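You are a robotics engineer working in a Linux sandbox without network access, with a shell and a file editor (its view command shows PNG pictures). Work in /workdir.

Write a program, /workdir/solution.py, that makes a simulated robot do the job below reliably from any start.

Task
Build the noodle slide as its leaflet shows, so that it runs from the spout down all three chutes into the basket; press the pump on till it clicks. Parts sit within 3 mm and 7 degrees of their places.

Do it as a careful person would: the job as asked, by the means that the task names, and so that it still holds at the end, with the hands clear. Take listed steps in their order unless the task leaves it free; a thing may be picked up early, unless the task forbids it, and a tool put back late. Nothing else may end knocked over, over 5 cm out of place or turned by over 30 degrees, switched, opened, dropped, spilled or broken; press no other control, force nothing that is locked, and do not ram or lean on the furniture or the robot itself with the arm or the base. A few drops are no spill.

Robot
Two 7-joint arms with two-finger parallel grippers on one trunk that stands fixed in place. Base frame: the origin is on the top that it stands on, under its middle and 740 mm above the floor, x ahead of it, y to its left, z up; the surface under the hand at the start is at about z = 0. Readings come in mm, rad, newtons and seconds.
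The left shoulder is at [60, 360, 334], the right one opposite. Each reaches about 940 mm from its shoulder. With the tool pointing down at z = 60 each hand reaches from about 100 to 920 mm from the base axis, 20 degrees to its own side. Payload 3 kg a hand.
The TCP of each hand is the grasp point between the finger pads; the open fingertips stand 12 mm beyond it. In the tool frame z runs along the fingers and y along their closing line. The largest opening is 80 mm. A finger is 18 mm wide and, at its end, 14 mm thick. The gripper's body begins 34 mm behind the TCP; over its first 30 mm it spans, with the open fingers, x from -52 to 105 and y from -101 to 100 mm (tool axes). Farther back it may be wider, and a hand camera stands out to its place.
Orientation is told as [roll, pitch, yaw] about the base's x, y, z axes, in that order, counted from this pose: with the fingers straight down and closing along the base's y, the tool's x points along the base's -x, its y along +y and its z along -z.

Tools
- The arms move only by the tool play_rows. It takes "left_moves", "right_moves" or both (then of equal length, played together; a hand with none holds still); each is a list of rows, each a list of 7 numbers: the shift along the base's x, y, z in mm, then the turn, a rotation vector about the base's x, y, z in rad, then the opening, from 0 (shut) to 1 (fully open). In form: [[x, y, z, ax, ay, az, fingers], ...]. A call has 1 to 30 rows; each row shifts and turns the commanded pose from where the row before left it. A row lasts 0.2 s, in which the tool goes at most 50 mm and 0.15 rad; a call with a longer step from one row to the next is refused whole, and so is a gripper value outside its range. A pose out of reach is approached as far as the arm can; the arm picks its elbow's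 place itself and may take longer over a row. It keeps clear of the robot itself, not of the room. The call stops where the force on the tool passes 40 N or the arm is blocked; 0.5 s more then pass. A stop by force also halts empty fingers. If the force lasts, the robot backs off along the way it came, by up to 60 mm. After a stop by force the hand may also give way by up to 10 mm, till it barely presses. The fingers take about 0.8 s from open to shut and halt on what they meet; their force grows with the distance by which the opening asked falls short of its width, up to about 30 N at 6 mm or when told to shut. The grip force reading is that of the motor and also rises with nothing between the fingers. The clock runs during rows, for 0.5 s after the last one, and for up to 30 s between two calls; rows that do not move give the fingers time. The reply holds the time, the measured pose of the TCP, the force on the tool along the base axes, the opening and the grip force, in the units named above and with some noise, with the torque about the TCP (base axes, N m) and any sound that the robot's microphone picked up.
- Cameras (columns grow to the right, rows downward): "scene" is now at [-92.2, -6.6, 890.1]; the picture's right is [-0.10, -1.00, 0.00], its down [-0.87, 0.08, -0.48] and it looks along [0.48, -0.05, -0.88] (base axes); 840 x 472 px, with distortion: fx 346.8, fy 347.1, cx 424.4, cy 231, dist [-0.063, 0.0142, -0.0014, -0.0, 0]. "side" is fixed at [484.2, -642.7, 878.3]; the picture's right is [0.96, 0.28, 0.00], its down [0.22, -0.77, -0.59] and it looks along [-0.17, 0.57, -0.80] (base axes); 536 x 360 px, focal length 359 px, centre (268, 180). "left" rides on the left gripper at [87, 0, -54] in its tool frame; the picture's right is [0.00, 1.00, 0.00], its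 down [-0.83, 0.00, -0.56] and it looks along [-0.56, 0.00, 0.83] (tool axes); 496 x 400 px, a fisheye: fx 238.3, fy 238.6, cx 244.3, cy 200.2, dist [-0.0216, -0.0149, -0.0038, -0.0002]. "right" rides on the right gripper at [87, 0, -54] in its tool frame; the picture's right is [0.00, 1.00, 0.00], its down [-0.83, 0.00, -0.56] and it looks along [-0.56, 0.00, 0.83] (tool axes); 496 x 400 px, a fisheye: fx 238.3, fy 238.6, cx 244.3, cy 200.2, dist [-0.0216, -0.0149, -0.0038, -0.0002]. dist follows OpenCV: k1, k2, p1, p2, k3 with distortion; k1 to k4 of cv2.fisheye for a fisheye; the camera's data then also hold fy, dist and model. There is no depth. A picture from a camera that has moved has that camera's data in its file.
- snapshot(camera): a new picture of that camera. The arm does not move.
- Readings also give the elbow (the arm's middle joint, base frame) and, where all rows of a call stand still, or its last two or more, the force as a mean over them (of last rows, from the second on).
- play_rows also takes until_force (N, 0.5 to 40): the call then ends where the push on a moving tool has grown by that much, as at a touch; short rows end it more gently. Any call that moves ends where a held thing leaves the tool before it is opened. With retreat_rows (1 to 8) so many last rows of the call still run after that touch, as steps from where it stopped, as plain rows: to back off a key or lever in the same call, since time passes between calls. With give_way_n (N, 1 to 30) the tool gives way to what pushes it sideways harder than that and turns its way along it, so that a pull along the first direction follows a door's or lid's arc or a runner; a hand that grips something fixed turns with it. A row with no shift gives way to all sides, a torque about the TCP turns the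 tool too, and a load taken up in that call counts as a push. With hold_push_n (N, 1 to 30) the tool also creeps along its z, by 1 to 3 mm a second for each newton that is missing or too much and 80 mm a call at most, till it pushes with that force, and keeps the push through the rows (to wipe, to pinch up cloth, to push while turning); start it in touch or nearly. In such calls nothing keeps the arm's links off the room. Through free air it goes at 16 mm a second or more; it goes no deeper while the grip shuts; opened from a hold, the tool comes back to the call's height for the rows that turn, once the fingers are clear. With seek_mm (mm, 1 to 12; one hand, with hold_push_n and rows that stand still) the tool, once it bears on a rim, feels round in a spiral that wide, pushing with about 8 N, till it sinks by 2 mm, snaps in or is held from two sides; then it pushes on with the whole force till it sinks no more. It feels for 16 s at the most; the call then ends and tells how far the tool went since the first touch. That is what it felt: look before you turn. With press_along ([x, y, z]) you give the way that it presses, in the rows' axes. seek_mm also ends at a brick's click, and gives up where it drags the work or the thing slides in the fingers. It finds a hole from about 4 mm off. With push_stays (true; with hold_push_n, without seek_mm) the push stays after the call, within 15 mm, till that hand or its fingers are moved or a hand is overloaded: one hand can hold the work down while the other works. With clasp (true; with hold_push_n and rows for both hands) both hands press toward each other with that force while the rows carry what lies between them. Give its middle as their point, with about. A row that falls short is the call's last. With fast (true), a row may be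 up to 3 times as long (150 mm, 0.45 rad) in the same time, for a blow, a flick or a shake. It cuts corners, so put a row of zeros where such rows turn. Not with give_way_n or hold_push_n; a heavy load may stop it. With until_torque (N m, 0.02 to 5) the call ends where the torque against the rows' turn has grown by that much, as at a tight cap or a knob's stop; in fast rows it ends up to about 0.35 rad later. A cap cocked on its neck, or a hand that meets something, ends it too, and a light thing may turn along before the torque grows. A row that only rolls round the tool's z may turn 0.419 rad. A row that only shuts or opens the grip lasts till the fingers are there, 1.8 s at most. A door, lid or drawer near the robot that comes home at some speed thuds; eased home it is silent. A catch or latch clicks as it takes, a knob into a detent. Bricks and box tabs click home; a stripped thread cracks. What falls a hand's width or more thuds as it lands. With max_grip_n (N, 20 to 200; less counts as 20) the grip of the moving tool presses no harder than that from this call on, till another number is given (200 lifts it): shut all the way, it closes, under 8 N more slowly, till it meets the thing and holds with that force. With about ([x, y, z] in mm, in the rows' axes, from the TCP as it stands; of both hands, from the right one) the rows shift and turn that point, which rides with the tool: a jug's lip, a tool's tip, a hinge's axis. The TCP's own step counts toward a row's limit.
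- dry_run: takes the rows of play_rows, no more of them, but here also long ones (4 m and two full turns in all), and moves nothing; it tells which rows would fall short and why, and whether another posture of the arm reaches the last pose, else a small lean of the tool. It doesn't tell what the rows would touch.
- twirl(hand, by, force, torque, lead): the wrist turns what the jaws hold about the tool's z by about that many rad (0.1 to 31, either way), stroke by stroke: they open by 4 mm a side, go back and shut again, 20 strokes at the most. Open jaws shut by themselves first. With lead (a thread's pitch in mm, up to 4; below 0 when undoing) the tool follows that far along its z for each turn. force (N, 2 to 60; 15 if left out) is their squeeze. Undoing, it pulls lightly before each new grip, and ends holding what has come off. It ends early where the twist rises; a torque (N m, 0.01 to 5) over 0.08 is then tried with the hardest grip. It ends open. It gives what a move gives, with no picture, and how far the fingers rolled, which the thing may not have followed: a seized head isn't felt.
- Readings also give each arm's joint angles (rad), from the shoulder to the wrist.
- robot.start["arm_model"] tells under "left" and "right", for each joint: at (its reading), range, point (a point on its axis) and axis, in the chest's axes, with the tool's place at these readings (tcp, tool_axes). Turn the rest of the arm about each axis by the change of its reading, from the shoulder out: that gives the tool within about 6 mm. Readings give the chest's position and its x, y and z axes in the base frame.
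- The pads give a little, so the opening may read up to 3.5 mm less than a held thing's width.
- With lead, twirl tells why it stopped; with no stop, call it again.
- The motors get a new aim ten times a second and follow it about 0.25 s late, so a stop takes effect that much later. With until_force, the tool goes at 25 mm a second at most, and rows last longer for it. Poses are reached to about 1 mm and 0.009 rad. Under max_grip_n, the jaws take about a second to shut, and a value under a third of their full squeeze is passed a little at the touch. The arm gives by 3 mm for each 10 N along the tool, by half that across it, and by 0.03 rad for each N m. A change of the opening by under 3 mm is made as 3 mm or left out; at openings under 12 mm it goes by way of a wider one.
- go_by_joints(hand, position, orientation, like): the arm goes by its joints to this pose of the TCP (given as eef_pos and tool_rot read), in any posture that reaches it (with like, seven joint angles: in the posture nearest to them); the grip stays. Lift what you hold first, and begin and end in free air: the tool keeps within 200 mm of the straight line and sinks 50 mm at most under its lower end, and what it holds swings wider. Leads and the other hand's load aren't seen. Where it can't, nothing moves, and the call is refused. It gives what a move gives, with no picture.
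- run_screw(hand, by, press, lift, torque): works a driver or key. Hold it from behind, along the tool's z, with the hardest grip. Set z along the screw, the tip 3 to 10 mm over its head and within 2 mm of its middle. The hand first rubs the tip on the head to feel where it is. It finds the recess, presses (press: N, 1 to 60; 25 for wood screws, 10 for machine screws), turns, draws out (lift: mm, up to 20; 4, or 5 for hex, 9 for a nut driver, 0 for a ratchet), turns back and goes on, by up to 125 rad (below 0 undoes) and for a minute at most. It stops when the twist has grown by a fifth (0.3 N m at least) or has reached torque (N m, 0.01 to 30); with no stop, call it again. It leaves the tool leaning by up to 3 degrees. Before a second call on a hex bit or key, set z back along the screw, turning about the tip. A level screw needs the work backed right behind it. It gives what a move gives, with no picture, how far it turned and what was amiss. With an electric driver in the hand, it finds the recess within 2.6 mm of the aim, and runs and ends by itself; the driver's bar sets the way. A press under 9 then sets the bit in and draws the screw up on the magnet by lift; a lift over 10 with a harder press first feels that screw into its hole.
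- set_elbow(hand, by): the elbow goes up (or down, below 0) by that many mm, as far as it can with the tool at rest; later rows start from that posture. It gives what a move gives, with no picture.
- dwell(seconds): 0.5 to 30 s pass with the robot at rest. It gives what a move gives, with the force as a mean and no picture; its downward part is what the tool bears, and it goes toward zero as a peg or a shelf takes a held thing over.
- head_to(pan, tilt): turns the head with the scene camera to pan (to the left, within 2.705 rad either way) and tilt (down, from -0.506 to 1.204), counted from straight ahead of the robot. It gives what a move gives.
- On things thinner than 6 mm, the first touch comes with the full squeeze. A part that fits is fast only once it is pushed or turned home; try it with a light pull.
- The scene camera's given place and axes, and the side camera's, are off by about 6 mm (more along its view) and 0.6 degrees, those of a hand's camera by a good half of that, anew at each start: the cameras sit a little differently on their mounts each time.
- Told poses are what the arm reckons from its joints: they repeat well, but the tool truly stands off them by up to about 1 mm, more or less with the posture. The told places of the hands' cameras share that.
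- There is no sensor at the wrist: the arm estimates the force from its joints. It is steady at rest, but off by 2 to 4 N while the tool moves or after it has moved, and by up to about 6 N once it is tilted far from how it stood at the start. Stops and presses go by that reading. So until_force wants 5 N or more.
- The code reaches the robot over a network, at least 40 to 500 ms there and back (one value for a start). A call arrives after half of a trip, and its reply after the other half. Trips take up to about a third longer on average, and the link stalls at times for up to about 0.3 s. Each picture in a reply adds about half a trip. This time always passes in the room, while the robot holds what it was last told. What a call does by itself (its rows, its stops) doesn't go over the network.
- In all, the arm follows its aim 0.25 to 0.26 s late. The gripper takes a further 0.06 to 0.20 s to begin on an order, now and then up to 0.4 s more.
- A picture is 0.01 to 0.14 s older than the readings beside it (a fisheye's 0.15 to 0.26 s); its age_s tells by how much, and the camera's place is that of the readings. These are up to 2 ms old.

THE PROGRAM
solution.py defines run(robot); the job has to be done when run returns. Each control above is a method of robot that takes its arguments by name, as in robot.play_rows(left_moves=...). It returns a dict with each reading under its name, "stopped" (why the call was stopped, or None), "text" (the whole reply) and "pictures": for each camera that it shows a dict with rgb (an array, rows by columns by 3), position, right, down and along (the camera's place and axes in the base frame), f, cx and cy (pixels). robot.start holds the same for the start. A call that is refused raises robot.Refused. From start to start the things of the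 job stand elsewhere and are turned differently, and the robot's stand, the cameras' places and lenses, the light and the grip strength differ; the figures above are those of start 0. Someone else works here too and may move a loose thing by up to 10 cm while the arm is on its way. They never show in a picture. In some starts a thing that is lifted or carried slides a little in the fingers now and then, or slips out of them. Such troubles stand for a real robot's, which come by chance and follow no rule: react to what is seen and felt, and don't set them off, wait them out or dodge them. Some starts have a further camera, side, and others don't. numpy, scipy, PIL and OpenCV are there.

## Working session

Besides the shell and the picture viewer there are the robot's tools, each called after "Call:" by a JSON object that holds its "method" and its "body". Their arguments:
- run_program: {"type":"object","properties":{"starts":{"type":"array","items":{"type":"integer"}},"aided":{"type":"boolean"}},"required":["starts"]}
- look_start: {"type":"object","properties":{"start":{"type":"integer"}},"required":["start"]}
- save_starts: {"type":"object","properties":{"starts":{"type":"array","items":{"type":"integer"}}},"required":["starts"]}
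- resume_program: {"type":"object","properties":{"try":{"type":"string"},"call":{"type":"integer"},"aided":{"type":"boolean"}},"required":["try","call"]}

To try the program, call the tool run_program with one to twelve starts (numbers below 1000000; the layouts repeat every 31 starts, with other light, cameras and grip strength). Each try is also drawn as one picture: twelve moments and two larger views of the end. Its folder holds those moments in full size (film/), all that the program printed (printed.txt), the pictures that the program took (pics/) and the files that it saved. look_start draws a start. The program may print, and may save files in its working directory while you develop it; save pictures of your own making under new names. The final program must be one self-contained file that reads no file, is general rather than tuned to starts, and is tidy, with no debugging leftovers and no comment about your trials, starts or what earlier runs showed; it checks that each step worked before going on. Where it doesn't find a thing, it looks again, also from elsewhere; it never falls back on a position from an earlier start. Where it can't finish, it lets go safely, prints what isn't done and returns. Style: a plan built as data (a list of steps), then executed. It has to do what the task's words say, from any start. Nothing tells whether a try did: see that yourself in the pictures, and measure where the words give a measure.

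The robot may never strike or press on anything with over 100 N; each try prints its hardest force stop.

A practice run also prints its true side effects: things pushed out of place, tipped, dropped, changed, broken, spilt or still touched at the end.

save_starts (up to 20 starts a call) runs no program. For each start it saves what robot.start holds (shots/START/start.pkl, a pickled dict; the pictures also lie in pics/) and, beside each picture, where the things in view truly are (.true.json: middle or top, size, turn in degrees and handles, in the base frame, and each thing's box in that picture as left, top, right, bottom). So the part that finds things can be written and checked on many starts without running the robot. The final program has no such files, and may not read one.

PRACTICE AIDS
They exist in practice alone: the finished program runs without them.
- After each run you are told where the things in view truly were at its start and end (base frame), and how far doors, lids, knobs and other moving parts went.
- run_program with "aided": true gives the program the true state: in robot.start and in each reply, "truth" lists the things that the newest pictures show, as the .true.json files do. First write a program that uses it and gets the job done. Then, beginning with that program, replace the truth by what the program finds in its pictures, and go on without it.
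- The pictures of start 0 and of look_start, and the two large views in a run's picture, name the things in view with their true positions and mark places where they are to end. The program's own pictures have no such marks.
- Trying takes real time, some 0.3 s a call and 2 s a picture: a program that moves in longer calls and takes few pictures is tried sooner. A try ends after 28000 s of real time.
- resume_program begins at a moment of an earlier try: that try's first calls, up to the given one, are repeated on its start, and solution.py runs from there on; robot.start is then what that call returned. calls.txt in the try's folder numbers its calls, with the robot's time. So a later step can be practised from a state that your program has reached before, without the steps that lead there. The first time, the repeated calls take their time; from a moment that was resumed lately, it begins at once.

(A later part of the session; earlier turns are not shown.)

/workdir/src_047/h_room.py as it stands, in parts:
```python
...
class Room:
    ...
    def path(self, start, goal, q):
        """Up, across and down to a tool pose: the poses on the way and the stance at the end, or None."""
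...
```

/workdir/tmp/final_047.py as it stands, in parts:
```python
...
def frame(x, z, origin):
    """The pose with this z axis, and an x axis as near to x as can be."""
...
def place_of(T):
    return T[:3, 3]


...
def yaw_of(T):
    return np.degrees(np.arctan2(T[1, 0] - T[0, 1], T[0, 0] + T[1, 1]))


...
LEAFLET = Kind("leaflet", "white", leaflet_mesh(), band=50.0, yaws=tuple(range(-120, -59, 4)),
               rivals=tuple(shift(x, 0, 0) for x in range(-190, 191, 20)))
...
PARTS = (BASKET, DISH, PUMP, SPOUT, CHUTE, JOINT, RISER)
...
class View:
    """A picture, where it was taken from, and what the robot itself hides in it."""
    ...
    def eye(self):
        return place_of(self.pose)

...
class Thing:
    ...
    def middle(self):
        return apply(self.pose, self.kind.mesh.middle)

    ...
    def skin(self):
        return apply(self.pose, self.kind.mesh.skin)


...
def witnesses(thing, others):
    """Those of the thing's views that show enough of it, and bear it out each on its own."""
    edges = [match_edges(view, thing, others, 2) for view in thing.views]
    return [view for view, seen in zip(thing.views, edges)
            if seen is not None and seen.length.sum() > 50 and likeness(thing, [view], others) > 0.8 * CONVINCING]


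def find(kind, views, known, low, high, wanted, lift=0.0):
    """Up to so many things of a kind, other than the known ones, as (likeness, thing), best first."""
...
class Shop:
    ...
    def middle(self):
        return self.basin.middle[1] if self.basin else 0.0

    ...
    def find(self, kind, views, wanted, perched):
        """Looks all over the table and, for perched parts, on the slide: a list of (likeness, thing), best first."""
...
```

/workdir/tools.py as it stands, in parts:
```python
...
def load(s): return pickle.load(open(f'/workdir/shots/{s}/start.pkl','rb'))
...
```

Call:
{"method": "run_program", "body": {"starts": [253,254,255,256,257,258,259,260]}}

```text
start 253: the program ran to its end; ended at 914 s after 388 calls; force stops 0; side effects: none; picture: runs/048_start253/film.png
truly, at the start (base frame, mm): noodle slide basin middle [323.0, 93.0, 25.0], turned -85.0 degrees; bamboo joint middle [205.0, -315.0, 36.0], turned -17.0 degrees; bamboo chute middle [230.0, 399.0, 32.0], turned -110.0 degrees; bamboo joint middle [219.0, -218.0, 36.0], turned 19.0 degrees; bamboo joint middle [373.0, -130.0, 36.0], turned 88.0 degrees; bamboo chute middle [342.0, 378.0, 32.0], turned -83.0 degrees; bamboo joint middle [265.0, -338.0, 36.0], turned -68.0 degrees; bamboo joint middle [211.0, -104.0, 36.0], turned -70.0 degrees; bamboo joint middle [273.0, -272.0, 36.0], turned -15.0 degrees; bamboo chute middle [480.0, 401.0, 32.0], turned -90.0 degrees; noodle basket middle [481.0, -157.0, 33.0], turned 2.0 degrees; spring onion dish middle [461.0, -243.0, 25.0], turned -95.0 degrees; riser pipe middle [465.0, -305.0, 85.0], turned -90.0 degrees; water spout middle [315.0, 533.0, 26.0], turned 174.0 degrees; water pump middle [338.0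, -342.0, 28.0], turned 30.0 degrees; noodle slide leaflet middle [651.0, 48.0, 133.0], turned -94.0 degrees
truly, at the end (base frame, mm): noodle slide basin middle [323.0, 93.0, 25.0], turned -85.0 degrees; bamboo joint middle [393.0, 97.0, 106.0], turned 95.0 degrees; bamboo chute middle [392.0, 97.0, 186.0], turned -85.0 degrees; bamboo joint middle [348.0, 5.0, 106.0], turned 5.0 degrees; bamboo joint middle [348.0, 5.0, 64.0], turned -175.0 degrees; bamboo chute middle [257.0, 48.0, 102.0], turned 95.0 degrees; bamboo joint middle [392.0, 97.0, 148.0], turned 5.0 degrees; bamboo joint middle [257.0, 49.0, 64.0], turned -85.0 degrees; bamboo joint middle [393.0, 97.0, 64.0], turned 5.0 degrees; bamboo chute middle [348.0, 5.0, 144.0], turned -174.0 degrees; noodle basket middle [255.0, 163.0, 29.0], turned 87.0 degrees; spring onion dish middle [328.0, 123.0, 53.0], turned -86.0 degrees; riser pipe middle [383.0, 206.0, 158.0], turned 4.0 degrees; water spout middle [384.0, 188.0, 239.0], turned -87.0 degrees; water pump middle [383.0, 206.0, 66.0], turned 95.0 degrees
fit pump (black post): the pump is not where it was
The slide is built.

start 254: the program ran to its end; ended at 10055 s after 3452 calls; force stops 1, the hardest at 40 N; side effects: none; picture: runs/048_start254/film.png
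truly, at the start (base frame, mm): noodle slide basin middle [378.0, 106.0, 25.0], turned -91.0 degrees; bamboo joint middle [447.0, -231.0, 36.0], turned 174.0 degrees; bamboo chute middle [213.0, 388.0, 32.0], turned 127.0 degrees; bamboo joint middle [202.0, -38.0, 15.0], turned 179.0 degrees; bamboo joint middle [542.0, -265.0, 15.0], turned 92.0 degrees; bamboo chute middle [324.0, 371.0, 32.0], turned -91.0 degrees; bamboo joint middle [283.0, -311.0, 36.0], turned 15.0 degrees; bamboo joint middle [367.0, -56.0, 25.0], turned -180.0 degrees; bamboo joint middle [161.0, -126.0, 15.0], turned -94.0 degrees; bamboo chute middle [519.0, 409.0, 24.0], turned 51.0 degrees; noodle basket middle [455.0, -135.0, 33.0], turned -90.0 degrees; spring onion dish middle [167.0, -250.0, 19.0], turned -19.0 degrees; riser pipe middle [465.0, -305.0, 85.0], turned -90.0 degrees; water spout middle [430.0, 558.0, 17.0], turned 55.0 degrees; water pump middle [377.0, -167.0, 28.0], turned 53.0 degrees; noodle slide leaflet middle [647.0, 71.0, 133.0], turned -89.0 degrees
truly, at the end (base frame, mm): noodle slide basin middle [378.0, 106.0, 25.0], turned -91.0 degrees; bamboo joint middle [308.0, 70.0, 64.0], turned -91.0 degrees; bamboo chute middle [213.0, 388.0, 32.0], turned 127.0 degrees; bamboo joint middle [448.0, 103.0, 64.0], turned 179.0 degrees; bamboo joint middle [570.0, -706.0, 15.0], turned -82.0 degrees; bamboo chute middle [308.0, 69.0, 102.0], turned 89.0 degrees; bamboo joint middle [394.0, 16.0, 64.0], turned -1.0 degrees; bamboo joint middle [394.0, 16.0, 106.0], turned 89.0 degrees; bamboo joint middle [448.0, 103.0, 106.0], turned -91.0 degrees; bamboo chute middle [395.0, 16.0, 144.0], turned 179.0 degrees; noodle basket middle [317.0, 183.0, 29.0],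 turned -123.0 degrees; spring onion dish middle [386.0, 136.0, 53.0], turned 0.0 degrees; riser pipe middle [465.0, -305.0, 85.0], turned -90.0 degrees; water spout middle [430.0, 558.0, 17.0], turned 55.0 degrees; water pump middle [450.0, 213.0, 66.0], turned -1.0 degrees
fit pump (black post): the pump is not where it was
fit joint (second green post): the fingers did not get hold of the joint
fit joint (third green post): the right hand was stopped in row 17 (right hand): the held thing left the tool; the commanded pose is now the measured one
fit joint (third green post): the joint is not where it was
fit joint (third green post): the joint is not where it was
fit joint (third green post): the joint is not where it was
fit joint (third green post): the joint is not where it was
fit joint (third green post): the joint is not where it was
fit joint (third green post): no joint is to be seen
fit joint (third green post): the joint is not where it was
fit joint (third green post): no joint is to be seen
fit joint (third green post): the joint is not where it was
fit joint (third green post): the joint is not where it was
fit joint (third green post): the joint is not where it was
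fit joint (third green post): no joint is to be seen
fit joint (third green post): the joint is not where it was
fit joint (third green post): no joint is to be seen
fit joint (third green post): no joint is to be seen
fit joint (third green post): no joint is to be seen
fit joint (third green post): the joint is not where it was
fit joint (third green post): the joint is not where it was
fit joint (third green post): the joint is not where it was
Not done: fit joint (third green post), fit chute (third green post), fit riser (black post), fit spout (black post), inspect

start 255: the program ran to its end; ended at 1428 s after 570 calls; force stops 0; side effects: none; picture: runs/048_start255/film.png
truly, at the start (base frame, mm): noodle slide basin middle [369.0, -5.0, 25.0], turned -92.0 degrees; bamboo joint middle [218.0, -197.0, 36.0], turned -18.0 degrees; bamboo chute middle [186.0, 188.0, 24.0], turned -90.0 degrees; bamboo joint middle [365.0, -403.0, 36.0], turned 114.0 degrees; bamboo joint middle [243.0, -419.0, 36.0], turned -143.0 degrees; bamboo chute middle [319.0, 345.0, 32.0], turned 87.0 degrees; bamboo joint middle [376.0, -161.0, 30.0], turned 162.0 degrees; bamboo joint middle [351.0, -230.0, 36.0], turned 168.0 degrees; bamboo joint middle [266.0, -292.0, 36.0], turned 86.0 degrees; bamboo chute middle [404.0, 205.0, 32.0], turned 180.0 degrees; noodle basket middle [455.0, -235.0, 33.0], turned -90.0 degrees; spring onion dish middle [545.0, -336.0, 19.0], turned 153.0 degrees; riser pipe middle [465.0, -405.0, 85.0], turned -90.0 degrees; water spout middle [475.0, 401.0, 26.0], turned 136.0 degrees; water pump middle [217.0, -346.0, 28.0], turned 65.0 degrees; noodle slide leaflet middle [653.0, -41.0, 133.0], turned -90.0 degrees
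truly, at the end (base frame, mm): noodle slide basin middle [369.0, -5.0, 25.0], turned -92.0 degrees; bamboo joint middle [384.0, -96.0, 64.0], turned -2.0 degrees; bamboo chute middle [298.0, -41.0, 102.0], turned 89.0 degrees; bamboo joint middle [439.0, -10.0, 64.0], turned -3.0 degrees; bamboo joint middle [439.0, -10.0, 106.0], turned -93.0 degrees; bamboo chute middle [385.0, -96.0, 144.0], turned 179.0 degrees; bamboo joint middle [439.0, -10.0, 148.0], turned -94.0 degrees; bamboo joint middle [298.0, -40.0, 64.0], turned 178.0 degrees; bamboo joint middle [384.0, -96.0, 106.0], turned 88.0 degrees; bamboo chute middle [439.0, -9.0, 186.0], turned -94.0 degrees; noodle basket middle [310.0, 73.0, 29.0], turned -133.0 degrees; spring onion dish middle [378.0, 25.0, 53.0], turned 178.0 degrees; riser pipe middle [442.0, 101.0, 158.0], turned -2.0 degrees; water spout middle [441.0, 83.0, 239.0], turned -92.0 degrees; water pump middle [442.0, 101.0, 66.0], turned -3.0 degrees
fit pump (black post): the left hand ended 34 mm and 1 degrees short
fit pump (black post): the pump is not where it was
fit chute (first green post): the chute has slipped out of the fingers
fit joint (third green post): the joint is not in its place
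fit joint (third green post): the fingers did not get hold of the joint
fit spout (black post): the left hand was stopped in row 7 (left hand): the held thing left the tool; the commanded pose is now the measured one
The slide is built.

start 256: the program ran to its end; ended at 962 s after 401 calls; force stops 0; side effects: none; picture: runs/048_start256/film.png
truly, at the start (base frame, mm): noodle slide basin middle [360.0, 195.0, 25.0], turned -88.0 degrees; bamboo joint middle [239.0, -51.0, 36.0], turned -179.0 degrees; bamboo chute middle [193.0, 502.0, 24.0], turned 165.0 degrees; bamboo joint middle [362.0, -4.0, 36.0], turned 13.0 degrees; bamboo joint middle [238.0, -198.0, 36.0], turned -52.0 degrees; bamboo chute middle [350.0, 448.0, 32.0], turned -89.0 degrees; bamboo joint middle [349.0, -109.0, 36.0], turned -111.0 degrees; bamboo joint middle [311.0, 37.0, 32.0], turned -167.0 degrees; bamboo joint middle [302.0, -231.0, 36.0], turned 43.0 degrees; bamboo chute middle [529.0, 490.0, 30.0], turned -26.0 degrees; noodle basket middle [480.0, -17.0, 33.0], turned -95.0 degrees; spring onion dish middle [433.0, -125.0, 25.0], turned 28.0 degrees; riser pipe middle [465.0, -205.0, 85.0], turned -90.0 degrees; water spout middle [437.0, 643.0, 26.0], turned 79.0 degrees; water pump middle [629.0, -204.0, 20.0], turned 175.0 degrees; bamboo joint board middle [355.0, -115.0, 11.0], turned -90.0 degrees
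truly, at the end (base frame, mm): noodle slide basin middle [360.0, 195.0, 25.0], turned -88.0 degrees; bamboo joint middle [381.0, 106.0, 64.0], turned -177.0 degrees; bamboo chute middle [430.0, 196.0, 186.0], turned -87.0 degrees; bamboo joint middle [291.0, 154.0, 64.0], turned 2.0 degrees; bamboo joint middle [430.0, 195.0, 64.0], turned 2.0 degrees; bamboo chute middle [291.0, 153.0, 102.0], turned 92.0 degrees; bamboo joint middle [382.0, 106.0, 106.0], turned -87.0 degrees; bamboo joint middle [430.0, 195.0, 148.0], turned 2.0 degrees; bamboo joint middle [430.0, 195.0, 106.0], turned 92.0 degrees; bamboo chute middle [383.0, 105.0, 144.0], turned -177.0 degrees; noodle basket middle [294.0, 268.0, 29.0], turned -48.0 degrees; spring onion dish middle [367.0, 225.0, 53.0], turned 92.0 degrees; riser pipe middle [426.0, 305.0, 158.0], turned 4.0 degrees; water spout middle [427.0, 288.0, 239.0], turned -85.0 degrees; water pump middle [426.0, 305.0, 66.0], turned -177.0 degrees
fit pump (black post): the pump is not where it was
fit riser (black post): the riser is not in the fingers as it should be
The slide is built.

start 257: the program ran to its end; ended at 1306 s after 520 calls; force stops 0; side effects: none; picture: runs/048_start257/film.png
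truly, at the start (base frame, mm): noodle slide basin middle [339.0, 153.0, 25.0], turned 89.0 degrees; bamboo joint middle [163.0, -268.0, 15.0], turned -98.0 degrees; bamboo chute middle [217.0, 420.0, 32.0], turned -42.0 degrees; bamboo joint middle [273.0, -5.0, 27.0], turned 67.0 degrees; bamboo joint middle [252.0, -84.0, 36.0], turned -40.0 degrees; bamboo chute middle [360.0, 436.0, 32.0], turned -92.0 degrees; bamboo joint middle [250.0, -277.0, 36.0], turned 83.0 degrees; bamboo joint middle [546.0, -246.0, 15.0], turned -89.0 degrees; bamboo joint middle [303.0, -178.0, 36.0], turned -60.0 degrees; bamboo chute middle [460.0, 433.0, 32.0], turned -92.0 degrees; noodle basket middle [527.0, -152.0, 30.0], turned 82.0 degrees; spring onion dish middle [382.0, -142.0, 25.0], turned 48.0 degrees; riser pipe middle [465.0, -255.0, 85.0], turned -90.0 degrees; water spout middle [433.0, 574.0, 26.0], turned -152.0 degrees; water pump middle [197.0, -175.0, 28.0], turned -151.0 degrees; noodle slide leaflet middle [651.0, 221.0, 133.0], turned -92.0 degrees
truly, at the end (base frame, mm): noodle slide basin middle [339.0, 153.0, 25.0], turned 89.0 degrees; bamboo joint middle [269.0, 157.0, 106.0], turned -91.0 degrees; bamboo chute middle [322.0, 243.0, 144.0], turned -2.0 degrees; bamboo joint middle [269.0, 156.0, 64.0], turned 89.0 degrees; bamboo joint middle [410.0, 189.0, 64.0], turned -1.0 degrees; bamboo chute middle [410.0, 190.0, 102.0], turned -91.0 degrees; bamboo joint middle [323.0, 243.0, 106.0], turned -91.0 degrees; bamboo joint middle [269.0, 156.0, 148.0], turned -90.0 degrees; bamboo joint middle [323.0, 243.0, 64.0], turned 89.0 degrees; bamboo chute middle [269.0, 155.0, 186.0], turned 91.0 degrees; noodle basket middle [400.0, 77.0, 29.0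], turned 122.0 degrees; spring onion dish middle [331.0, 123.0, 53.0], turned 88.0 degrees; riser pipe middle [268.0, 46.0, 158.0], turned 0.0 degrees; water spout middle [268.0, 64.0, 239.0], turned 90.0 degrees; water pump middle [268.0, 46.0, 66.0], turned 179.0 degrees
fit basket (ring): the fingers did not get hold of the basket
fit pump (black post): the pump is not where it was
The slide is built.

start 258: the program ran to its end; ended at 937 s after 436 calls; force stops 0; side effects: none; picture: runs/048_start258/film.png
truly, at the start (base frame, mm): noodle slide basin middle [380.0, 173.0, 25.0], turned -173.0 degrees; bamboo joint middle [551.0, -215.0, 15.0], turned 95.0 degrees; bamboo chute middle [178.0, 491.0, 26.0], turned 19.0 degrees; bamboo joint middle [219.0, -243.0, 36.0], turned 80.0 degrees; bamboo joint middle [230.0, -78.0, 36.0], turned 65.0 degrees; bamboo chute middle [367.0, 465.0, 32.0], turned 74.0 degrees; bamboo joint middle [310.0, -25.0, 36.0], turned -90.0 degrees; bamboo joint middle [329.0, -280.0, 15.0], turned -178.0 degrees; bamboo joint middle [299.0, -152.0, 36.0], turned 103.0 degrees; bamboo chute middle [452.0, 484.0, 32.0], turned -95.0 degrees; noodle basket middle [455.0, -35.0, 33.0], turned -90.0 degrees; spring onion dish middle [426.0, -124.0, 25.0], turned -176.0 degrees; riser pipe middle [465.0, -205.0, 85.0], turned -90.0 degrees; water spout middle [465.0, 604.0, 26.0], turned -8.0 degrees; water pump middle [251.0, -2.0, 28.0], turned 2.0 degrees; noodle slide leaflet middle [660.0, 209.0, 133.0], turned -88.0 degrees
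truly, at the end (base frame, mm): noodle slide basin middle [380.0, 173.0, 25.0], turned -173.0 degrees; bamboo joint middle [386.0, 103.0, 148.0], turned 96.0 degrees; bamboo chute middle [387.0, 103.0, 186.0], turned -173.0 degrees; bamboo joint middle [386.0, 103.0, 64.0], turned 97.0 degrees; bamboo joint middle [293.0, 144.0, 64.0], turned -173.0 degrees; bamboo chute middle [333.0, 237.0, 102.0], turned 8.0 degrees; bamboo joint middle [334.0, 238.0, 64.0], turned -82.0 degrees; bamboo joint middle [386.0, 103.0, 106.0], turned 96.0 degrees; bamboo joint middle [293.0, 144.0, 106.0], turned -173.0 degrees; bamboo chute middle [293.0, 143.0, 144.0], turned 97.0 degrees; noodle basket middle [447.0, 243.0, 29.0], turned -91.0 degrees; spring onion dish middle [411.0, 169.0, 53.0], turned -83.0 degrees; riser pipe middle [496.0, 117.0, 158.0], turned -84.0 degrees; water spout middle [478.0, 115.0, 239.0], turned -174.0 degrees; water pump middle [496.0, 117.0, 66.0], turned -172.0 degrees
fit pump (black post): the pump is not where it was
fit chute (third green post): the chute is not where it was
The slide is built.

start 259: the program ran to its end; ended at 825 s after 399 calls; force stops 0; side effects: none; picture: runs/048_start259/film.png
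truly, at the start (base frame, mm): noodle slide basin middle [366.0, 94.0, 25.0], turned -88.0 degrees; bamboo joint middle [239.0, -292.0, 36.0], turned 21.0 degrees; bamboo chute middle [207.0, 434.0, 32.0], turned -13.0 degrees; bamboo joint middle [463.0, -224.0, 36.0], turned -139.0 degrees; bamboo joint middle [351.0, -114.0, 36.0], turned -74.0 degrees; bamboo chute middle [341.0, 374.0, 32.0], turned -92.0 degrees; bamboo joint middle [369.0, -199.0, 36.0], turned 19.0 degrees; bamboo joint middle [352.0, -321.0, 36.0], turned 5.0 degrees; bamboo joint middle [400.0, -320.0, 36.0], turned 163.0 degrees; bamboo chute middle [490.0, 474.0, 32.0], turned -76.0 degrees; noodle basket middle [477.0, -124.0, 33.0], turned -98.0 degrees; spring onion dish middle [238.0, -197.0, 25.0], turned 121.0 degrees; riser pipe middle [457.0, -300.0, 85.0], turned -91.0 degrees; water spout middle [252.0, 279.0, 26.0], turned 8.0 degrees; water pump middle [225.0, -120.0, 28.0], turned -169.0 degrees; noodle slide leaflet middle [662.0, 6.0, 133.0], turned -88.0 degrees
truly, at the end (base frame, mm): noodle slide basin middle [366.0, 94.0, 25.0], turned -88.0 degrees; bamboo joint middle [436.0, 93.0, 64.0], turned 91.0 degrees; bamboo chute middle [387.0, 5.0, 144.0], turned -177.0 degrees; bamboo joint middle [386.0, 5.0, 106.0], turned -87.0 degrees; bamboo joint middle [297.0, 54.0, 64.0], turned -88.0 degrees; bamboo chute middle [297.0, 53.0, 102.0], turned 92.0 degrees; bamboo joint middle [386.0, 4.0, 64.0], turned 92.0 degrees; bamboo joint middle [436.0, 93.0, 106.0], turned 91.0 degrees; bamboo joint middle [436.0, 93.0, 148.0], turned -91.0 degrees; bamboo chute middle [436.0, 93.0, 186.0], turned -91.0 degrees; noodle basket middle [302.0, 168.0, 29.0], turned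 -141.0 degrees; spring onion dish middle [373.0, 124.0, 53.0], turned -179.0 degrees; riser pipe middle [432.0, 204.0, 158.0], turned 1.0 degrees; water spout middle [432.0, 186.0, 239.0], turned -89.0 degrees; water pump middle [432.0, 204.0, 66.0], turned 92.0 degrees
fit pump (black post): the pump is not where it was
The slide is built.

start 260: the program ran to its end; ended at 886 s after 409 calls; force stops 0; side effects: none; picture: runs/048_start260/film.png
truly, at the start (base frame, mm): noodle slide basin middle [367.0, 74.0, 25.0], turned -91.0 degrees; bamboo joint middle [232.0, -191.0, 36.0], turned -107.0 degrees; bamboo chute middle [227.0, 349.0, 32.0], turned 64.0 degrees; bamboo joint middle [331.0, -184.0, 36.0], turned -139.0 degrees; bamboo joint middle [456.0, -234.0, 36.0], turned -4.0 degrees; bamboo chute middle [545.0, 485.0, 17.0], turned 102.0 degrees; bamboo joint middle [339.0, -126.0, 36.0], turned -157.0 degrees; bamboo joint middle [212.0, -315.0, 36.0], turned 7.0 degrees; bamboo joint middle [504.0, -227.0, 36.0], turned 72.0 degrees; bamboo chute middle [400.0, 365.0, 32.0], turned -27.0 degrees; noodle basket middle [455.0, -135.0, 33.0], turned -90.0 degrees; spring onion dish middle [308.0, -247.0, 25.0], turned -86.0 degrees; riser pipe middle [465.0, -305.0, 85.0], turned -90.0 degrees; water spout middle [234.0, 483.0, 26.0], turned 84.0 degrees; water pump middle [342.0, -330.0, 28.0], turned -123.0 degrees; bamboo joint board middle [355.0, -215.0, 11.0], turned -90.0 degrees
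truly, at the end (base frame, mm): noodle slide basin middle [368.0, 74.0, 25.0], turned -91.0 degrees; bamboo joint middle [384.0, -16.0, 106.0], turned -92.0 degrees; bamboo chute middle [438.0, 71.0, 186.0], turned -90.0 degrees; bamboo joint middle [384.0, -16.0, 64.0], turned 178.0 degrees; bamboo joint middle [438.0, 70.0, 64.0], turned -1.0 degrees; bamboo chute middle [384.0, -16.0, 144.0], turned 178.0 degrees; bamboo joint middle [297.0, 38.0, 64.0], turned -91.0 degrees; bamboo joint middle [438.0, 70.0, 148.0], turned 89.0 degrees; bamboo joint middle [438.0, 70.0, 106.0], turned 89.0 degrees; bamboo chute middle [297.0, 36.0, 102.0], turned 90.0 degrees; noodle basket middle [307.0, 152.0, 29.0], turned -121.0 degrees; spring onion dish middle [376.0, 104.0, 53.0], turned -2.0 degrees; riser pipe middle [439.0, 181.0, 158.0], turned -1.0 degrees; water spout middle [439.0, 163.0, 239.0], turned -90.0 degrees; water pump middle [439.0, 181.0, 66.0], turned 178.0 degrees
fit pump (black post): the pump is not where it was
The slide is built.
```

```bash
cd /workdir && ls runs/048_start254/pics | grep png | wc -l; ls runs/048_start254/pics | grep png | sed -n '95,135p' | tr '\n' ' '; cat g1.py; cat e_res.py; sed -n '330,345p' runs/048_start254/calls.txt
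```

```text
978
1229_left.png 1233_left.png 1237_right.png 1239_right.png 123_right.png 1241_right.png 1246_right.png 1251_right.png 1256_right.png 1260_right.png 1264_right.png 1269_left.png 126_right.png 1275_right.png 1279_right.png 1281_right.png 1283_right.png 1285_right.png 1289_right.png 1293_right.png 1295_right.png 1297_right.png 1301_right.png 1307_right.png 1311_right.png 1313_right.png 1315_right.png 1319_right.png 1323_right.png 1325_right.png 1327_right.png 1331_left.png 1335_left.png 1339_left.png 133_right.png 1344_right.png 1346_right.png 1348_right.png 1350_right.png 1355_left.png 1357_left.png import sys,glob,json,cv2,numpy as np
run=sys.argv[1];ns=eval(sys.argv[2]);sc=float(sys.argv[3]);cols=int(sys.argv[4]) if len(sys.argv)>4 else 4
T=[]
for n in ns:
    f=glob.glob(f'/workdir/runs/{run}/pics/{n:03d}_*.png')[0];j=json.load(open(f[:-3]+'json'))
    im=cv2.resize(cv2.imread(f)[::-1,::-1].copy(),(int(496*sc),int(400*sc)),interpolation=cv2.INTER_AREA)
    cv2.putText(im,f"{n} {[round(a) for a in j['position']]}",(3,12),0,.4,(0,255,255));T.append(im)
while len(T)%cols: T.append(0*T[0])
cv2.imwrite('/workdir/tmp/a.png',np.vstack([np.hstack(T[i:i+cols]) for i in range(0,len(T),cols)]))
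def run(robot):
    def body(rec):
        rec.n=444;shop=restore(resumed(rec),'041_start319');B=Builder(shop);B.surveyed=True
        shop.loose=[t for t in shop.loose if t.kind is not JOINT]
        B.recover(Trouble('dropped'))
        print('left',len(carry_out(B)));clear_hands(B)
    dev_run(robot,body)
330 708.9 s play_rows
331 709.9 s play_rows
332 712.0 s play_rows
333 713.2 s play_rows
334 714.8 s play_rows
335 716.0 s play_rows
336 716.1 s snapshot
337 717.5 s play_rows
338 719.7 s play_rows
339 719.8 s snapshot
340 724.5 s play_rows
341 728.4 s go_by_joints
342 732.1 s go_by_joints
343 734.9 s play_rows
344 735.0 s snapshot
345 736.8 s play_rows
```

View /workdir/runs/048_start254/film.png

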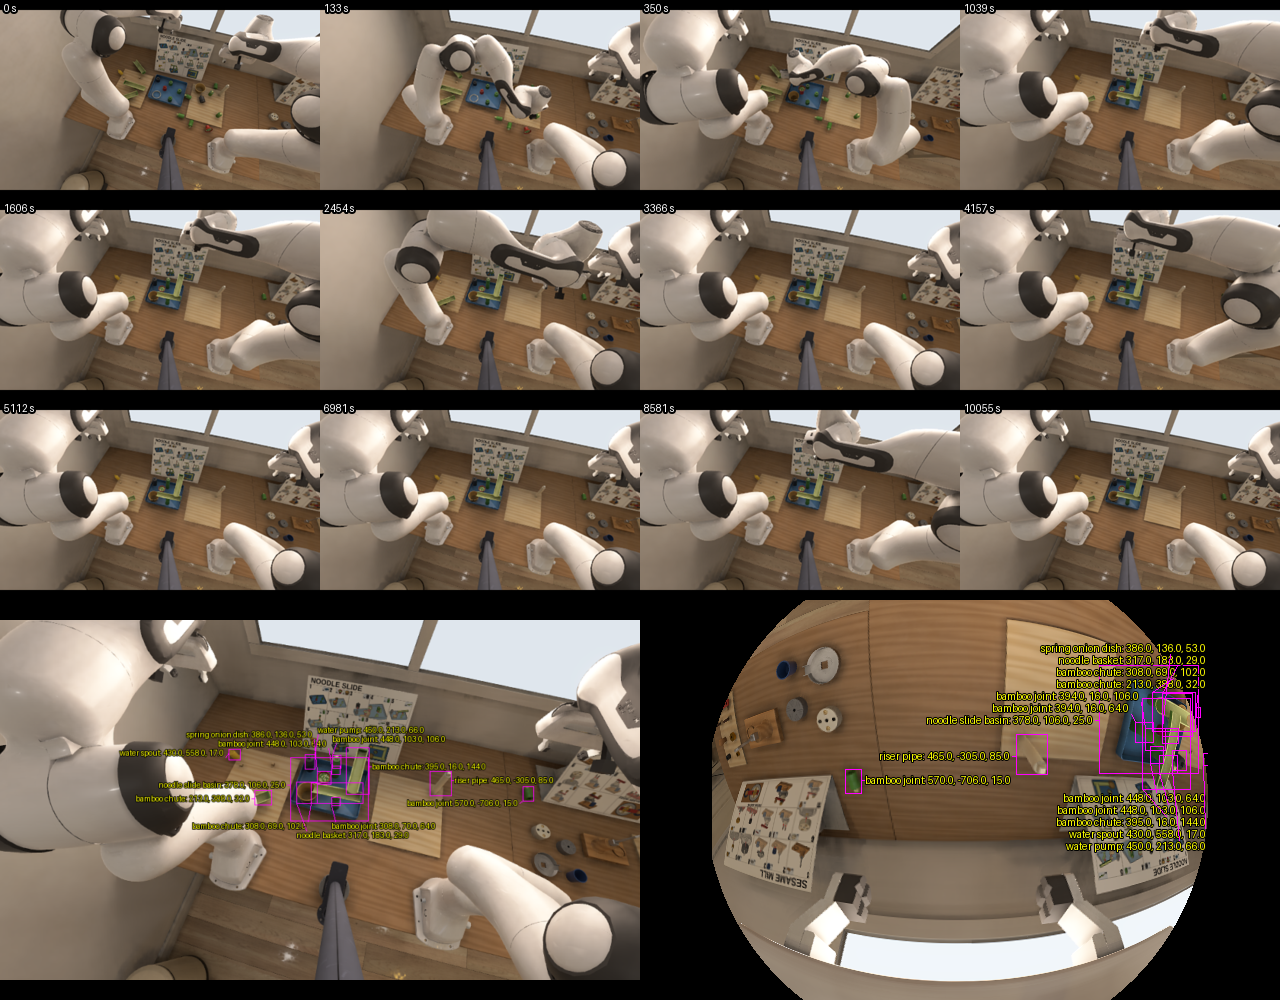

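```bash
cd /workdir && python - <<'EOF'
import glob,json,os
fs=sorted(glob.glob('runs/048_start254/pics/*.json'),key=lambda f:int(os.path.basename(f).split('_')[0]))
T={int(l.split()[0]):l.split()[1] for l in open('runs/048_start254/calls.txt')}
out=[]
for f in fs:
    n=int(os.path.basename(f).split('_')[0])
    if 300<n<480:
        j=json.load(open(f));out.append(f"{n}{os.path.basename(f).split('_')[1][0]}@{T.get(n)}{[round(a) for a in j['position']]}")
print(' '.join(out))
low=[]
for f in fs:
    n=int(os.path.basename(f).split('_')[0]);j=json.load(open(f))
    if n>=400 and j['position'][2]<215: low.append(f"{n}{[round(a) for a in j['position']]}")
print(len(low),' '.join(low[:40]))
EOF
grep -n dwell runs/048_start254/calls.txt | head
```

```text
301r@649.5[350, 186, 207] 302l@653.4[421, 313, 392] 311l@674.9[396, 274, 344] 313l@679.8[309, 18, 205] 320l@691.4[306, 18, 237] 323l@696.6[473, 352, 174] 328l@706.9[468, 346, 158] 331l@709.9[474, 18, 261] 341l@728.4[468, 23, 292] 346l@740.6[203, -5, 158] 351l@755.3[203, 13, 147] 357l@764.0[417, 296, 327] 358r@765.2[393, 130, 333] 367r@785.1[409, 158, 270] 370r@789.4[426, 189, 161] 380r@811.4[427, 189, 131] 383r@817.1[428, 190, 200] 388l@829.5[266, -134, 140] 393l@845.2[266, -134, 127] 398l@853.6[444, 346, 178] 399r@866.0[331, 142, 324] 406r@885.0[348, 168, 260] 408r@886.4[424, 188, 202] 417r@920.1[424, 187, 174] 421r@928.0[422, 188, 243] 427r@945.0[452, -267, 150] 432r@960.3[445, -268, 135] 439r@973.1[408, -26, 296] 441r@980.0[247, -187, 297] 443r@982.9[407, -348, 296] 445r@1001.2[568, -188, 297] 449r@1009.5[458, 238, 358] 453r@1021.9[300, 80, 357] 455r@1026.1[458, -80, 358] 459r@1045.2[617, 81, 358] 464l@1055.1[370, -52, 358] 467l@1060.6[211, 105, 358] 472l@1079.8[370, 265, 358] 474l@1082.8[530, 106, 357] 479r@1093.7[218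, -12, 297]
8 408[424, 188, 202] 417[424, 187, 174] 427[452, -267, 150] 432[445, -268, 135] 1275[563, -79, 176] 1565[599, 102, 210] 2608[560, -83, 178] 3340[560, -82, 173]
388:388 829.5 s dwell
389:389 833.1 s dwell
```

```bash
cd /workdir && sed -n '376,395p' runs/048_start254/calls.txt | tr '\n' ';'; python g1.py 048_start254 "[427,432,439,441,443,445,1275,1565]" 0.7
```

```text
376 801.0 s go_by_joints;377 802.7 s play_rows;378 805.6 s play_rows;379 808.6 s go_by_joints;380 811.4 s play_rows;381 811.5 s snapshot;382 813.3 s play_rows;383 817.1 s play_rows;384 818.3 s play_rows;385 821.3 s play_rows;386 821.4 s snapshot;387 825.9 s play_rows;388 829.5 s dwell;389 833.1 s dwell;390 835.1 s play_rows;391 841.0 s play_rows;392 841.0 s snapshot;393 845.2 s play_rows;394 845.3 s snapshot;395 849.4 s play_rows;
```

View /workdir/tmp/a.png

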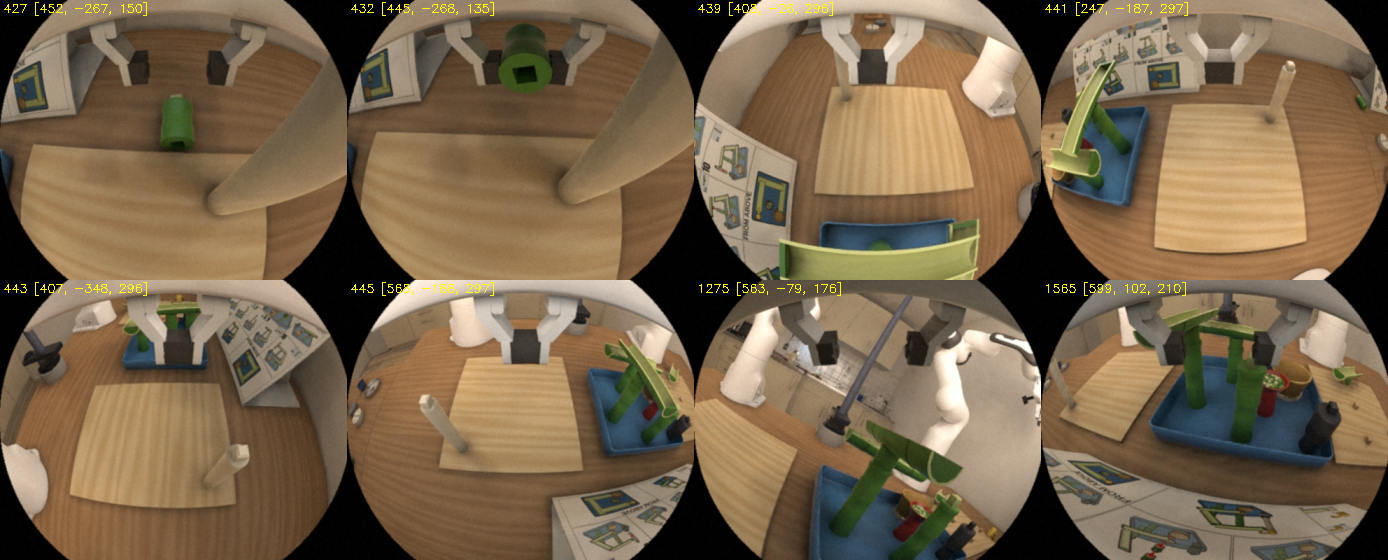

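```bash
cd /workdir && export OMP_NUM_THREADS=1 OPENBLAS_NUM_THREADS=1 && sed -n 1,200p devtail.py | cut -c1-170; cat > y9.py <<'EOF'
import sys,glob,json,os,cv2,numpy as np
sys.path.insert(0,'tmp')
from final_047 import *
def load(f):
    j=json.load(open(f));j['rgb']=cv2.imread(f[:-4]+'png')[:,:,::-1]
    return View(j,frame(j['right'],j['along'],j['position']),np.eye(4),[],np.array([[0,0,-900,1.]]),[])
if __name__=='__main__':
    fs=sorted(glob.glob('runs/048_start254/pics/*_right.json'),key=lambda f:int(os.path.basename(f).split('_')[0]))
    seen=[];V=[]
    for f in fs:
        p=np.array(json.load(open(f))['position'])
        if p[1]<-400 and all(np.linalg.norm(p-q)>50 for q in seen): seen.append(p);V.append(load(f));print(os.path.basename(f)[:4],p.round(),end='; ')
    print()
    for s,t in find(LEAFLET,V,[],(450,-1250),(750,-800),1): print('leaflet',round(s,2),place_of(t.pose).round(),round(yaw_of(t.pose)),t.skin.min(0).round(),t.skin.max(0).round())
    for k in PARTS:
        for s,t in find(k,V,[],(60,-1100),(800,-600),1): print(k.name,round(s,2),t.middle.round(),len(witnesses(t,[])))
EOF
python y9.py
```

```text
import pickle, time, traceback, os
def ps(v):
    if isinstance(v,np.ndarray) and v.shape==(4,4):
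        if abs(v[2,2])>.9 and np.linalg.norm(v[:3,3])<25 and gap_between(np.eye(4),v)[1]<25:
            return '<%.1f %.1f %.1f|%.1f %.1f %.1f>'%tuple(step_between(np.eye(4),v)*[1,1,1,57.3,57.3,57.3])
        w=v@FINGERS_DOWN if v[2,2]<-.5 else v
        return '(%.1f %.1f %.1f y%.1f t%.1f)'%(*v[:3,3],yaw_of(w),tilt_of(w))
    if isinstance(v,np.ndarray): return str(v.round(1).tolist()).replace(',','')
    if isinstance(v,float): return '%.2f'%v
    return str(v)
NOTES=[];REC=[None]
def note(*a):
    line=('%d '%REC[0].n if REC[0] else '')+' '.join(ps(v) for v in a);NOTES.append(line)
    if VERBOSE: print(line)
VERBOSE=False
class Recorder:
    def __init__(s,robot,n=0): s.robot=robot;s.start=robot.start;s.Refused=robot.Refused;s.log=[];s.n=n;REC[0]=s
    def __getattr__(s,name):
        def call(**k):
            s.n+=1
            try: r=getattr(s.robot,name)(**k)
            except s.Refused as e:
                s.log.append((name,k,'REFUSED '+str(e)));note('REFUSED',name,e);raise
            s.log.append((name,k,dict(r)))
            if r.get('stopped') and name!='dry_run': note('   stop:',r['stopped'][:90])
            for key in r:
                if 'sound' in key or 'heard' in key: note('   sound:',key,r[key])
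            return r
        return call
def dev_run(robot,body):
    rec=Recorder(robot);t0=time.process_time()
    try: body(rec)
    except Exception: traceback.print_exc();NOTES.append(traceback.format_exc())
    print('calls',rec.n,'pics',sum(c[0]=='snapshot' for c in rec.log),'cpu %.0f'%(time.process_time()-t0),'clock',[c[2]['time'] for c in rec.log if 'time' in c[2] and not
    pickle.dump((STATES,RAW),open('states.pkl','wb'));pickle.dump((dict(robot.start),rec.log,rec.n-len(rec.log)),open('log.pkl','wb'));open('notes.txt','w').write('\n'.jo
def resumed(robot):
    S=pickle.load(open('/workdir/shots/0/start.pkl','rb'))
    robot.start={**S,**robot.start};return Rig(robot)
STATES={};RAW={};KN={k.name:k for k in (LEAFLET,BASIN,PAD,*PARTS)}
def dump(shop):
    if not isinstance(shop.rig.robot,Recorder) or shop.hold: return
    def th(t):
        for v in t.views:
            if id(v) not in RAW:
                d={k:x for k,x in v.__dict__.items() if k not in('colours','mount')};d['rgb']=v.rgb.astype('u1');d['pads']=[]
                d['cam']=[c for c,m in shop.rig.mounts.items() if m is v.mount][0];RAW[id(v)]=d;KEEP.append(v)
        return t.kind.name,t.pose.copy(),[id(v) for v in t.views],t.clicked
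    STATES[REC[0].n]=dict(basin=th(shop.basin),loose=[th(t) for t in shop.loose],
        stacks={k:[th(t) for t in v] for k,v in shop.stacks.items()},mounts={k:m.copy() for k,m in shop.rig.mounts.items()},asked=dict(shop.rig.asked),state={k:v for k,v 
KEEP=[]
def restore(rig,run,n=None):
    import glob
    S,raw=pickle.load(open(glob.glob(f'/workdir/runs/{run}*/states.pkl')[0],'rb'));S=S[n or min(S)];shop=Shop(rig);V={}
    for c in rig.mounts: rig.mounts[c][:]=S['mounts'][c]
    def view(i):
        if i not in V:
            v=V[i]=View.__new__(View);v.__dict__.update(raw[i]);v.rgb=v.rgb.astype('f4');v.colours=colour_maps(v.rgb);v.mount=rig.mounts[v.cam]
        return V[i]
    def th(t): return Thing(KN[t[0]],t[1],[view(i) for i in t[2]],(*t,True)[3])
    shop.basin=th(S['basin']);shop.loose=[th(t) for t in S['loose']+S.get('scenery',[])]
    shop.stacks={k:[th(t) for t in v] for k,v in S['stacks'].items()};rig.asked=S['asked'];shop.floor=FLOOR;shop.saved=S
    return shop
def resume(robot,run,n,steps=None):
    def body(rec):
        rec.n=n;shop=restore(resumed(rec),run,n)
        B=Builder(shop);B.surveyed=True;print('left',len(carry_out(B)));clear_hands(B)
    dev_run(robot,body)
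621_ [ 350. -535.  296.]; 666_ [ 359. -473.  296.]; 668_ [ 660. -554.  297.]; 673_ [ 410. -492.  296.]; 676_ [ 221. -494.  339.]; 1301 [ 575. -431.  257.]; 
basket 0.19 [ 366. -907.   42.] 1
pump 0.17 [ 806. -952.   28.] 2
pump 0.16 [ 360. -838.   17.] 5
joint 0.29 [ 568. -705.   20.] 4
riser 0.29 [ 562. -859.   15.] 3
riser 0.23 [ 772. -954.   31.] 1
```

```bash
cd /workdir && python g1.py 048_start254 "[621,666,668,673,676,1301]" 0.9 3
```

```text
(no output)
```

View /workdir/tmp/a.png

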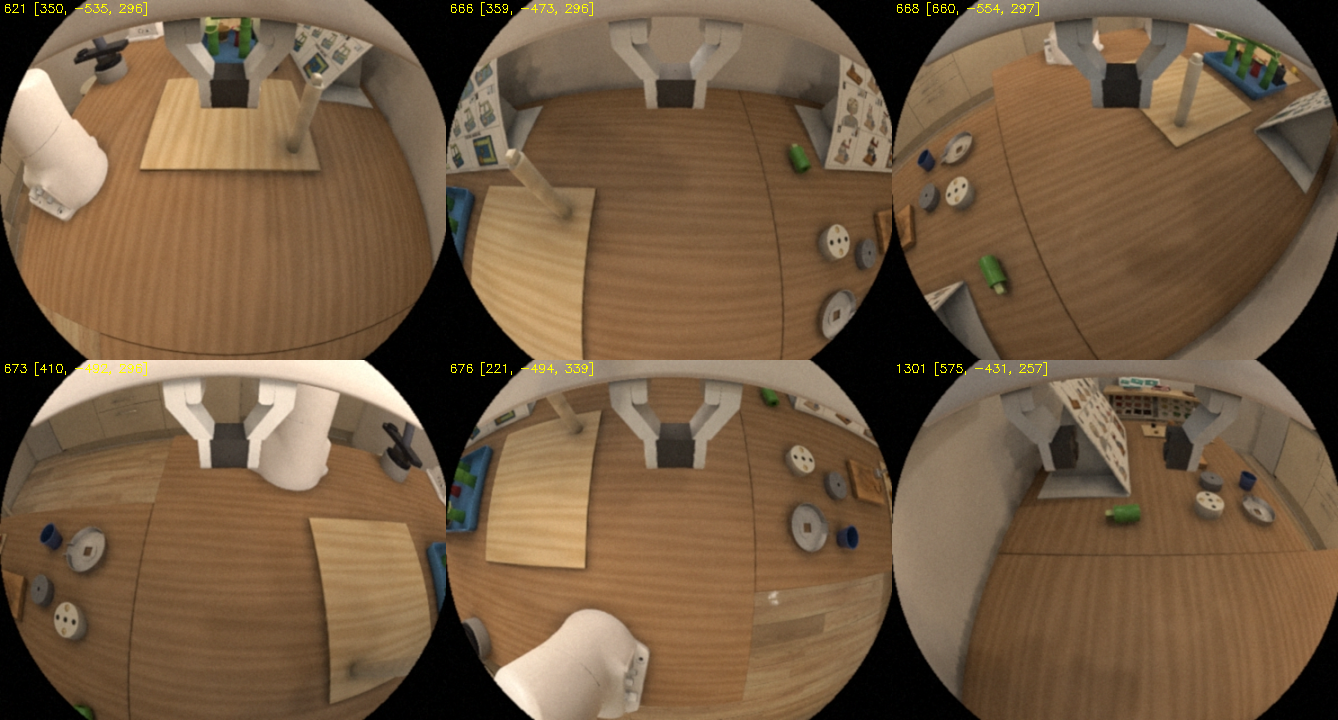

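```bash
cd /workdir && export OMP_NUM_THREADS=1 OPENBLAS_NUM_THREADS=1 && grep -n "lost\|#DEV" src/j_shop.py src/k_work.py src/h_room.py | cut -c1-170 | head -50; cat sub.py; cat build.py
```

```text
src/j_shop.py:65:        self.lost = set()       # kinds that a whole search has not found, and that may have rolled to the wall
src/j_shop.py:171:                note("   blind climb", hand, rig.tool(hand), rig.posture(hand))  #DEV
src/j_shop.py:295:        note("basin", self.basin.pose, likeness(self.basin, views, []), *self.rig.mounts.values())  #DEV
src/j_shop.py:316:        if kind in self.lost:
src/j_shop.py:329:                    note("faint", kind.name, thing.pose, score, count)  #DEV
src/j_shop.py:360:        note("gone", *(p.kind.name for p in gone), *(p.pose for p in gone)) if gone else None  #DEV
src/j_shop.py:372:        note("doubted", top.kind.name, top.pose)  #DEV
src/j_shop.py:375:                note("come off", part.kind.name, part.pose)  #DEV
src/j_shop.py:396:            note("search", places[0], *(k.name for k in (LEAFLET, *PARTS) if self.missing(k)))  #DEV
src/j_shop.py:401:        self.lost.update(filter(self.missing, PARTS))
src/j_shop.py:430:        note(part.kind.name, part.pose, likeness(part, views, others), len(views))  #DEV
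src/j_shop.py:451:        note("   basin seen", inv(self.basin.pose) @ pose, score)  #DEV
src/j_shop.py:467:        note("   loose seen", inv(part.pose) @ seen.pose, score, np.linalg.norm(aside))  #DEV
src/j_shop.py:497:        note("   held seen", inv(tool) @ pose @ inv(part.pose) @ tool, score, len(tried))  #DEV
src/j_shop.py:509:        note("   placed", inv(seat) @ part.pose, score)  #DEV
src/k_work.py:47:                note("effort", planner.kind.name, "c%d" % ANYHOW.index(effort) if planner.clearing else "a" if planner.goal else EFFORTS.index(effort)) i
src/k_work.py:64:        note("   gripped", part.kind.name, rig.width(hand), grasp.width, inv(tool) @ rig.tool(hand), rig.force(hand), tips if stopped else "")  #DEV
src/k_work.py:75:        note("pick", hand, part.pose, part.pose @ pick.grasp.tool, pick.grasp.lean)  #DEV
src/k_work.py:115:        note("hand over", plan.meeting @ hold.grasp.tool, plan.meeting @ plan.taker.grasp.tool)  #DEV
src/k_work.py:151:                note("   socket", seen and settle_peg(Thing(part.kind, part.pose), views, []))  #DEV
src/k_work.py:172:                note("deliver", hold.hand, plan.seat @ hold.grasp.tool)  #DEV
src/k_work.py:191:        note("   lowered", step_between(tool, rig.tool(hand)) * [1, 1, 1, 57, 57, 57], rig.force(hand))  #DEV
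src/k_work.py:260:        note("aside", spot)  #DEV
src/k_work.py:264:        note("   set down", hold.part.pose, rig.force(hand))  #DEV
src/k_work.py:313:                note("   pressed", push, rig.tool(hand)[2, 3] - above[2, 3], rig.sounds[heard:])  #DEV
def sub(f,a,b,n=1):
    f=f if '.' in f else __import__('glob').glob(f'/workdir/src/{f}*.py')[0]
    s=open(f).read()
    if s.count(a)<1 or (n and s.count(a)>1): print('!!! SUB FAILED',s.count(a),f,repr(a[:70]));return
    open(f,'w').write(s.replace(a,b))
def redef(f,start,end,new):
    """replaces from the text start up to (not including) the text end"""
    f=f if '.' in f else __import__('glob').glob(f'/workdir/src/{f}*.py')[0]
    s=open(f).read();i=s.find(start);j=s.find(end,i+1) if end else len(s)
    if i<0 or j<0: print('!!! REDEF FAILED',f,start,end);return
    open(f,'w').write(s[:i]+new+s[j:])
import glob,sys,re
src=''.join(open(f).read() for f in sorted(glob.glob('/workdir/src/[a-w]_*.py')))
if len(sys.argv)>1 and sys.argv[1]=='final':
    src=''.join(l for l in src.splitlines(True) if '#DEV' not in l)
else:
    src+=open('/workdir/devtail.py').read()
    if len(sys.argv)>1: src+=open(sys.argv[1]).read()
    else: src+="\n_run=run\ndef run(robot): dev_run(robot,_run)\n"
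open('/workdir/solution.py','w').write(src)
compile(src,'solution.py','exec')
```

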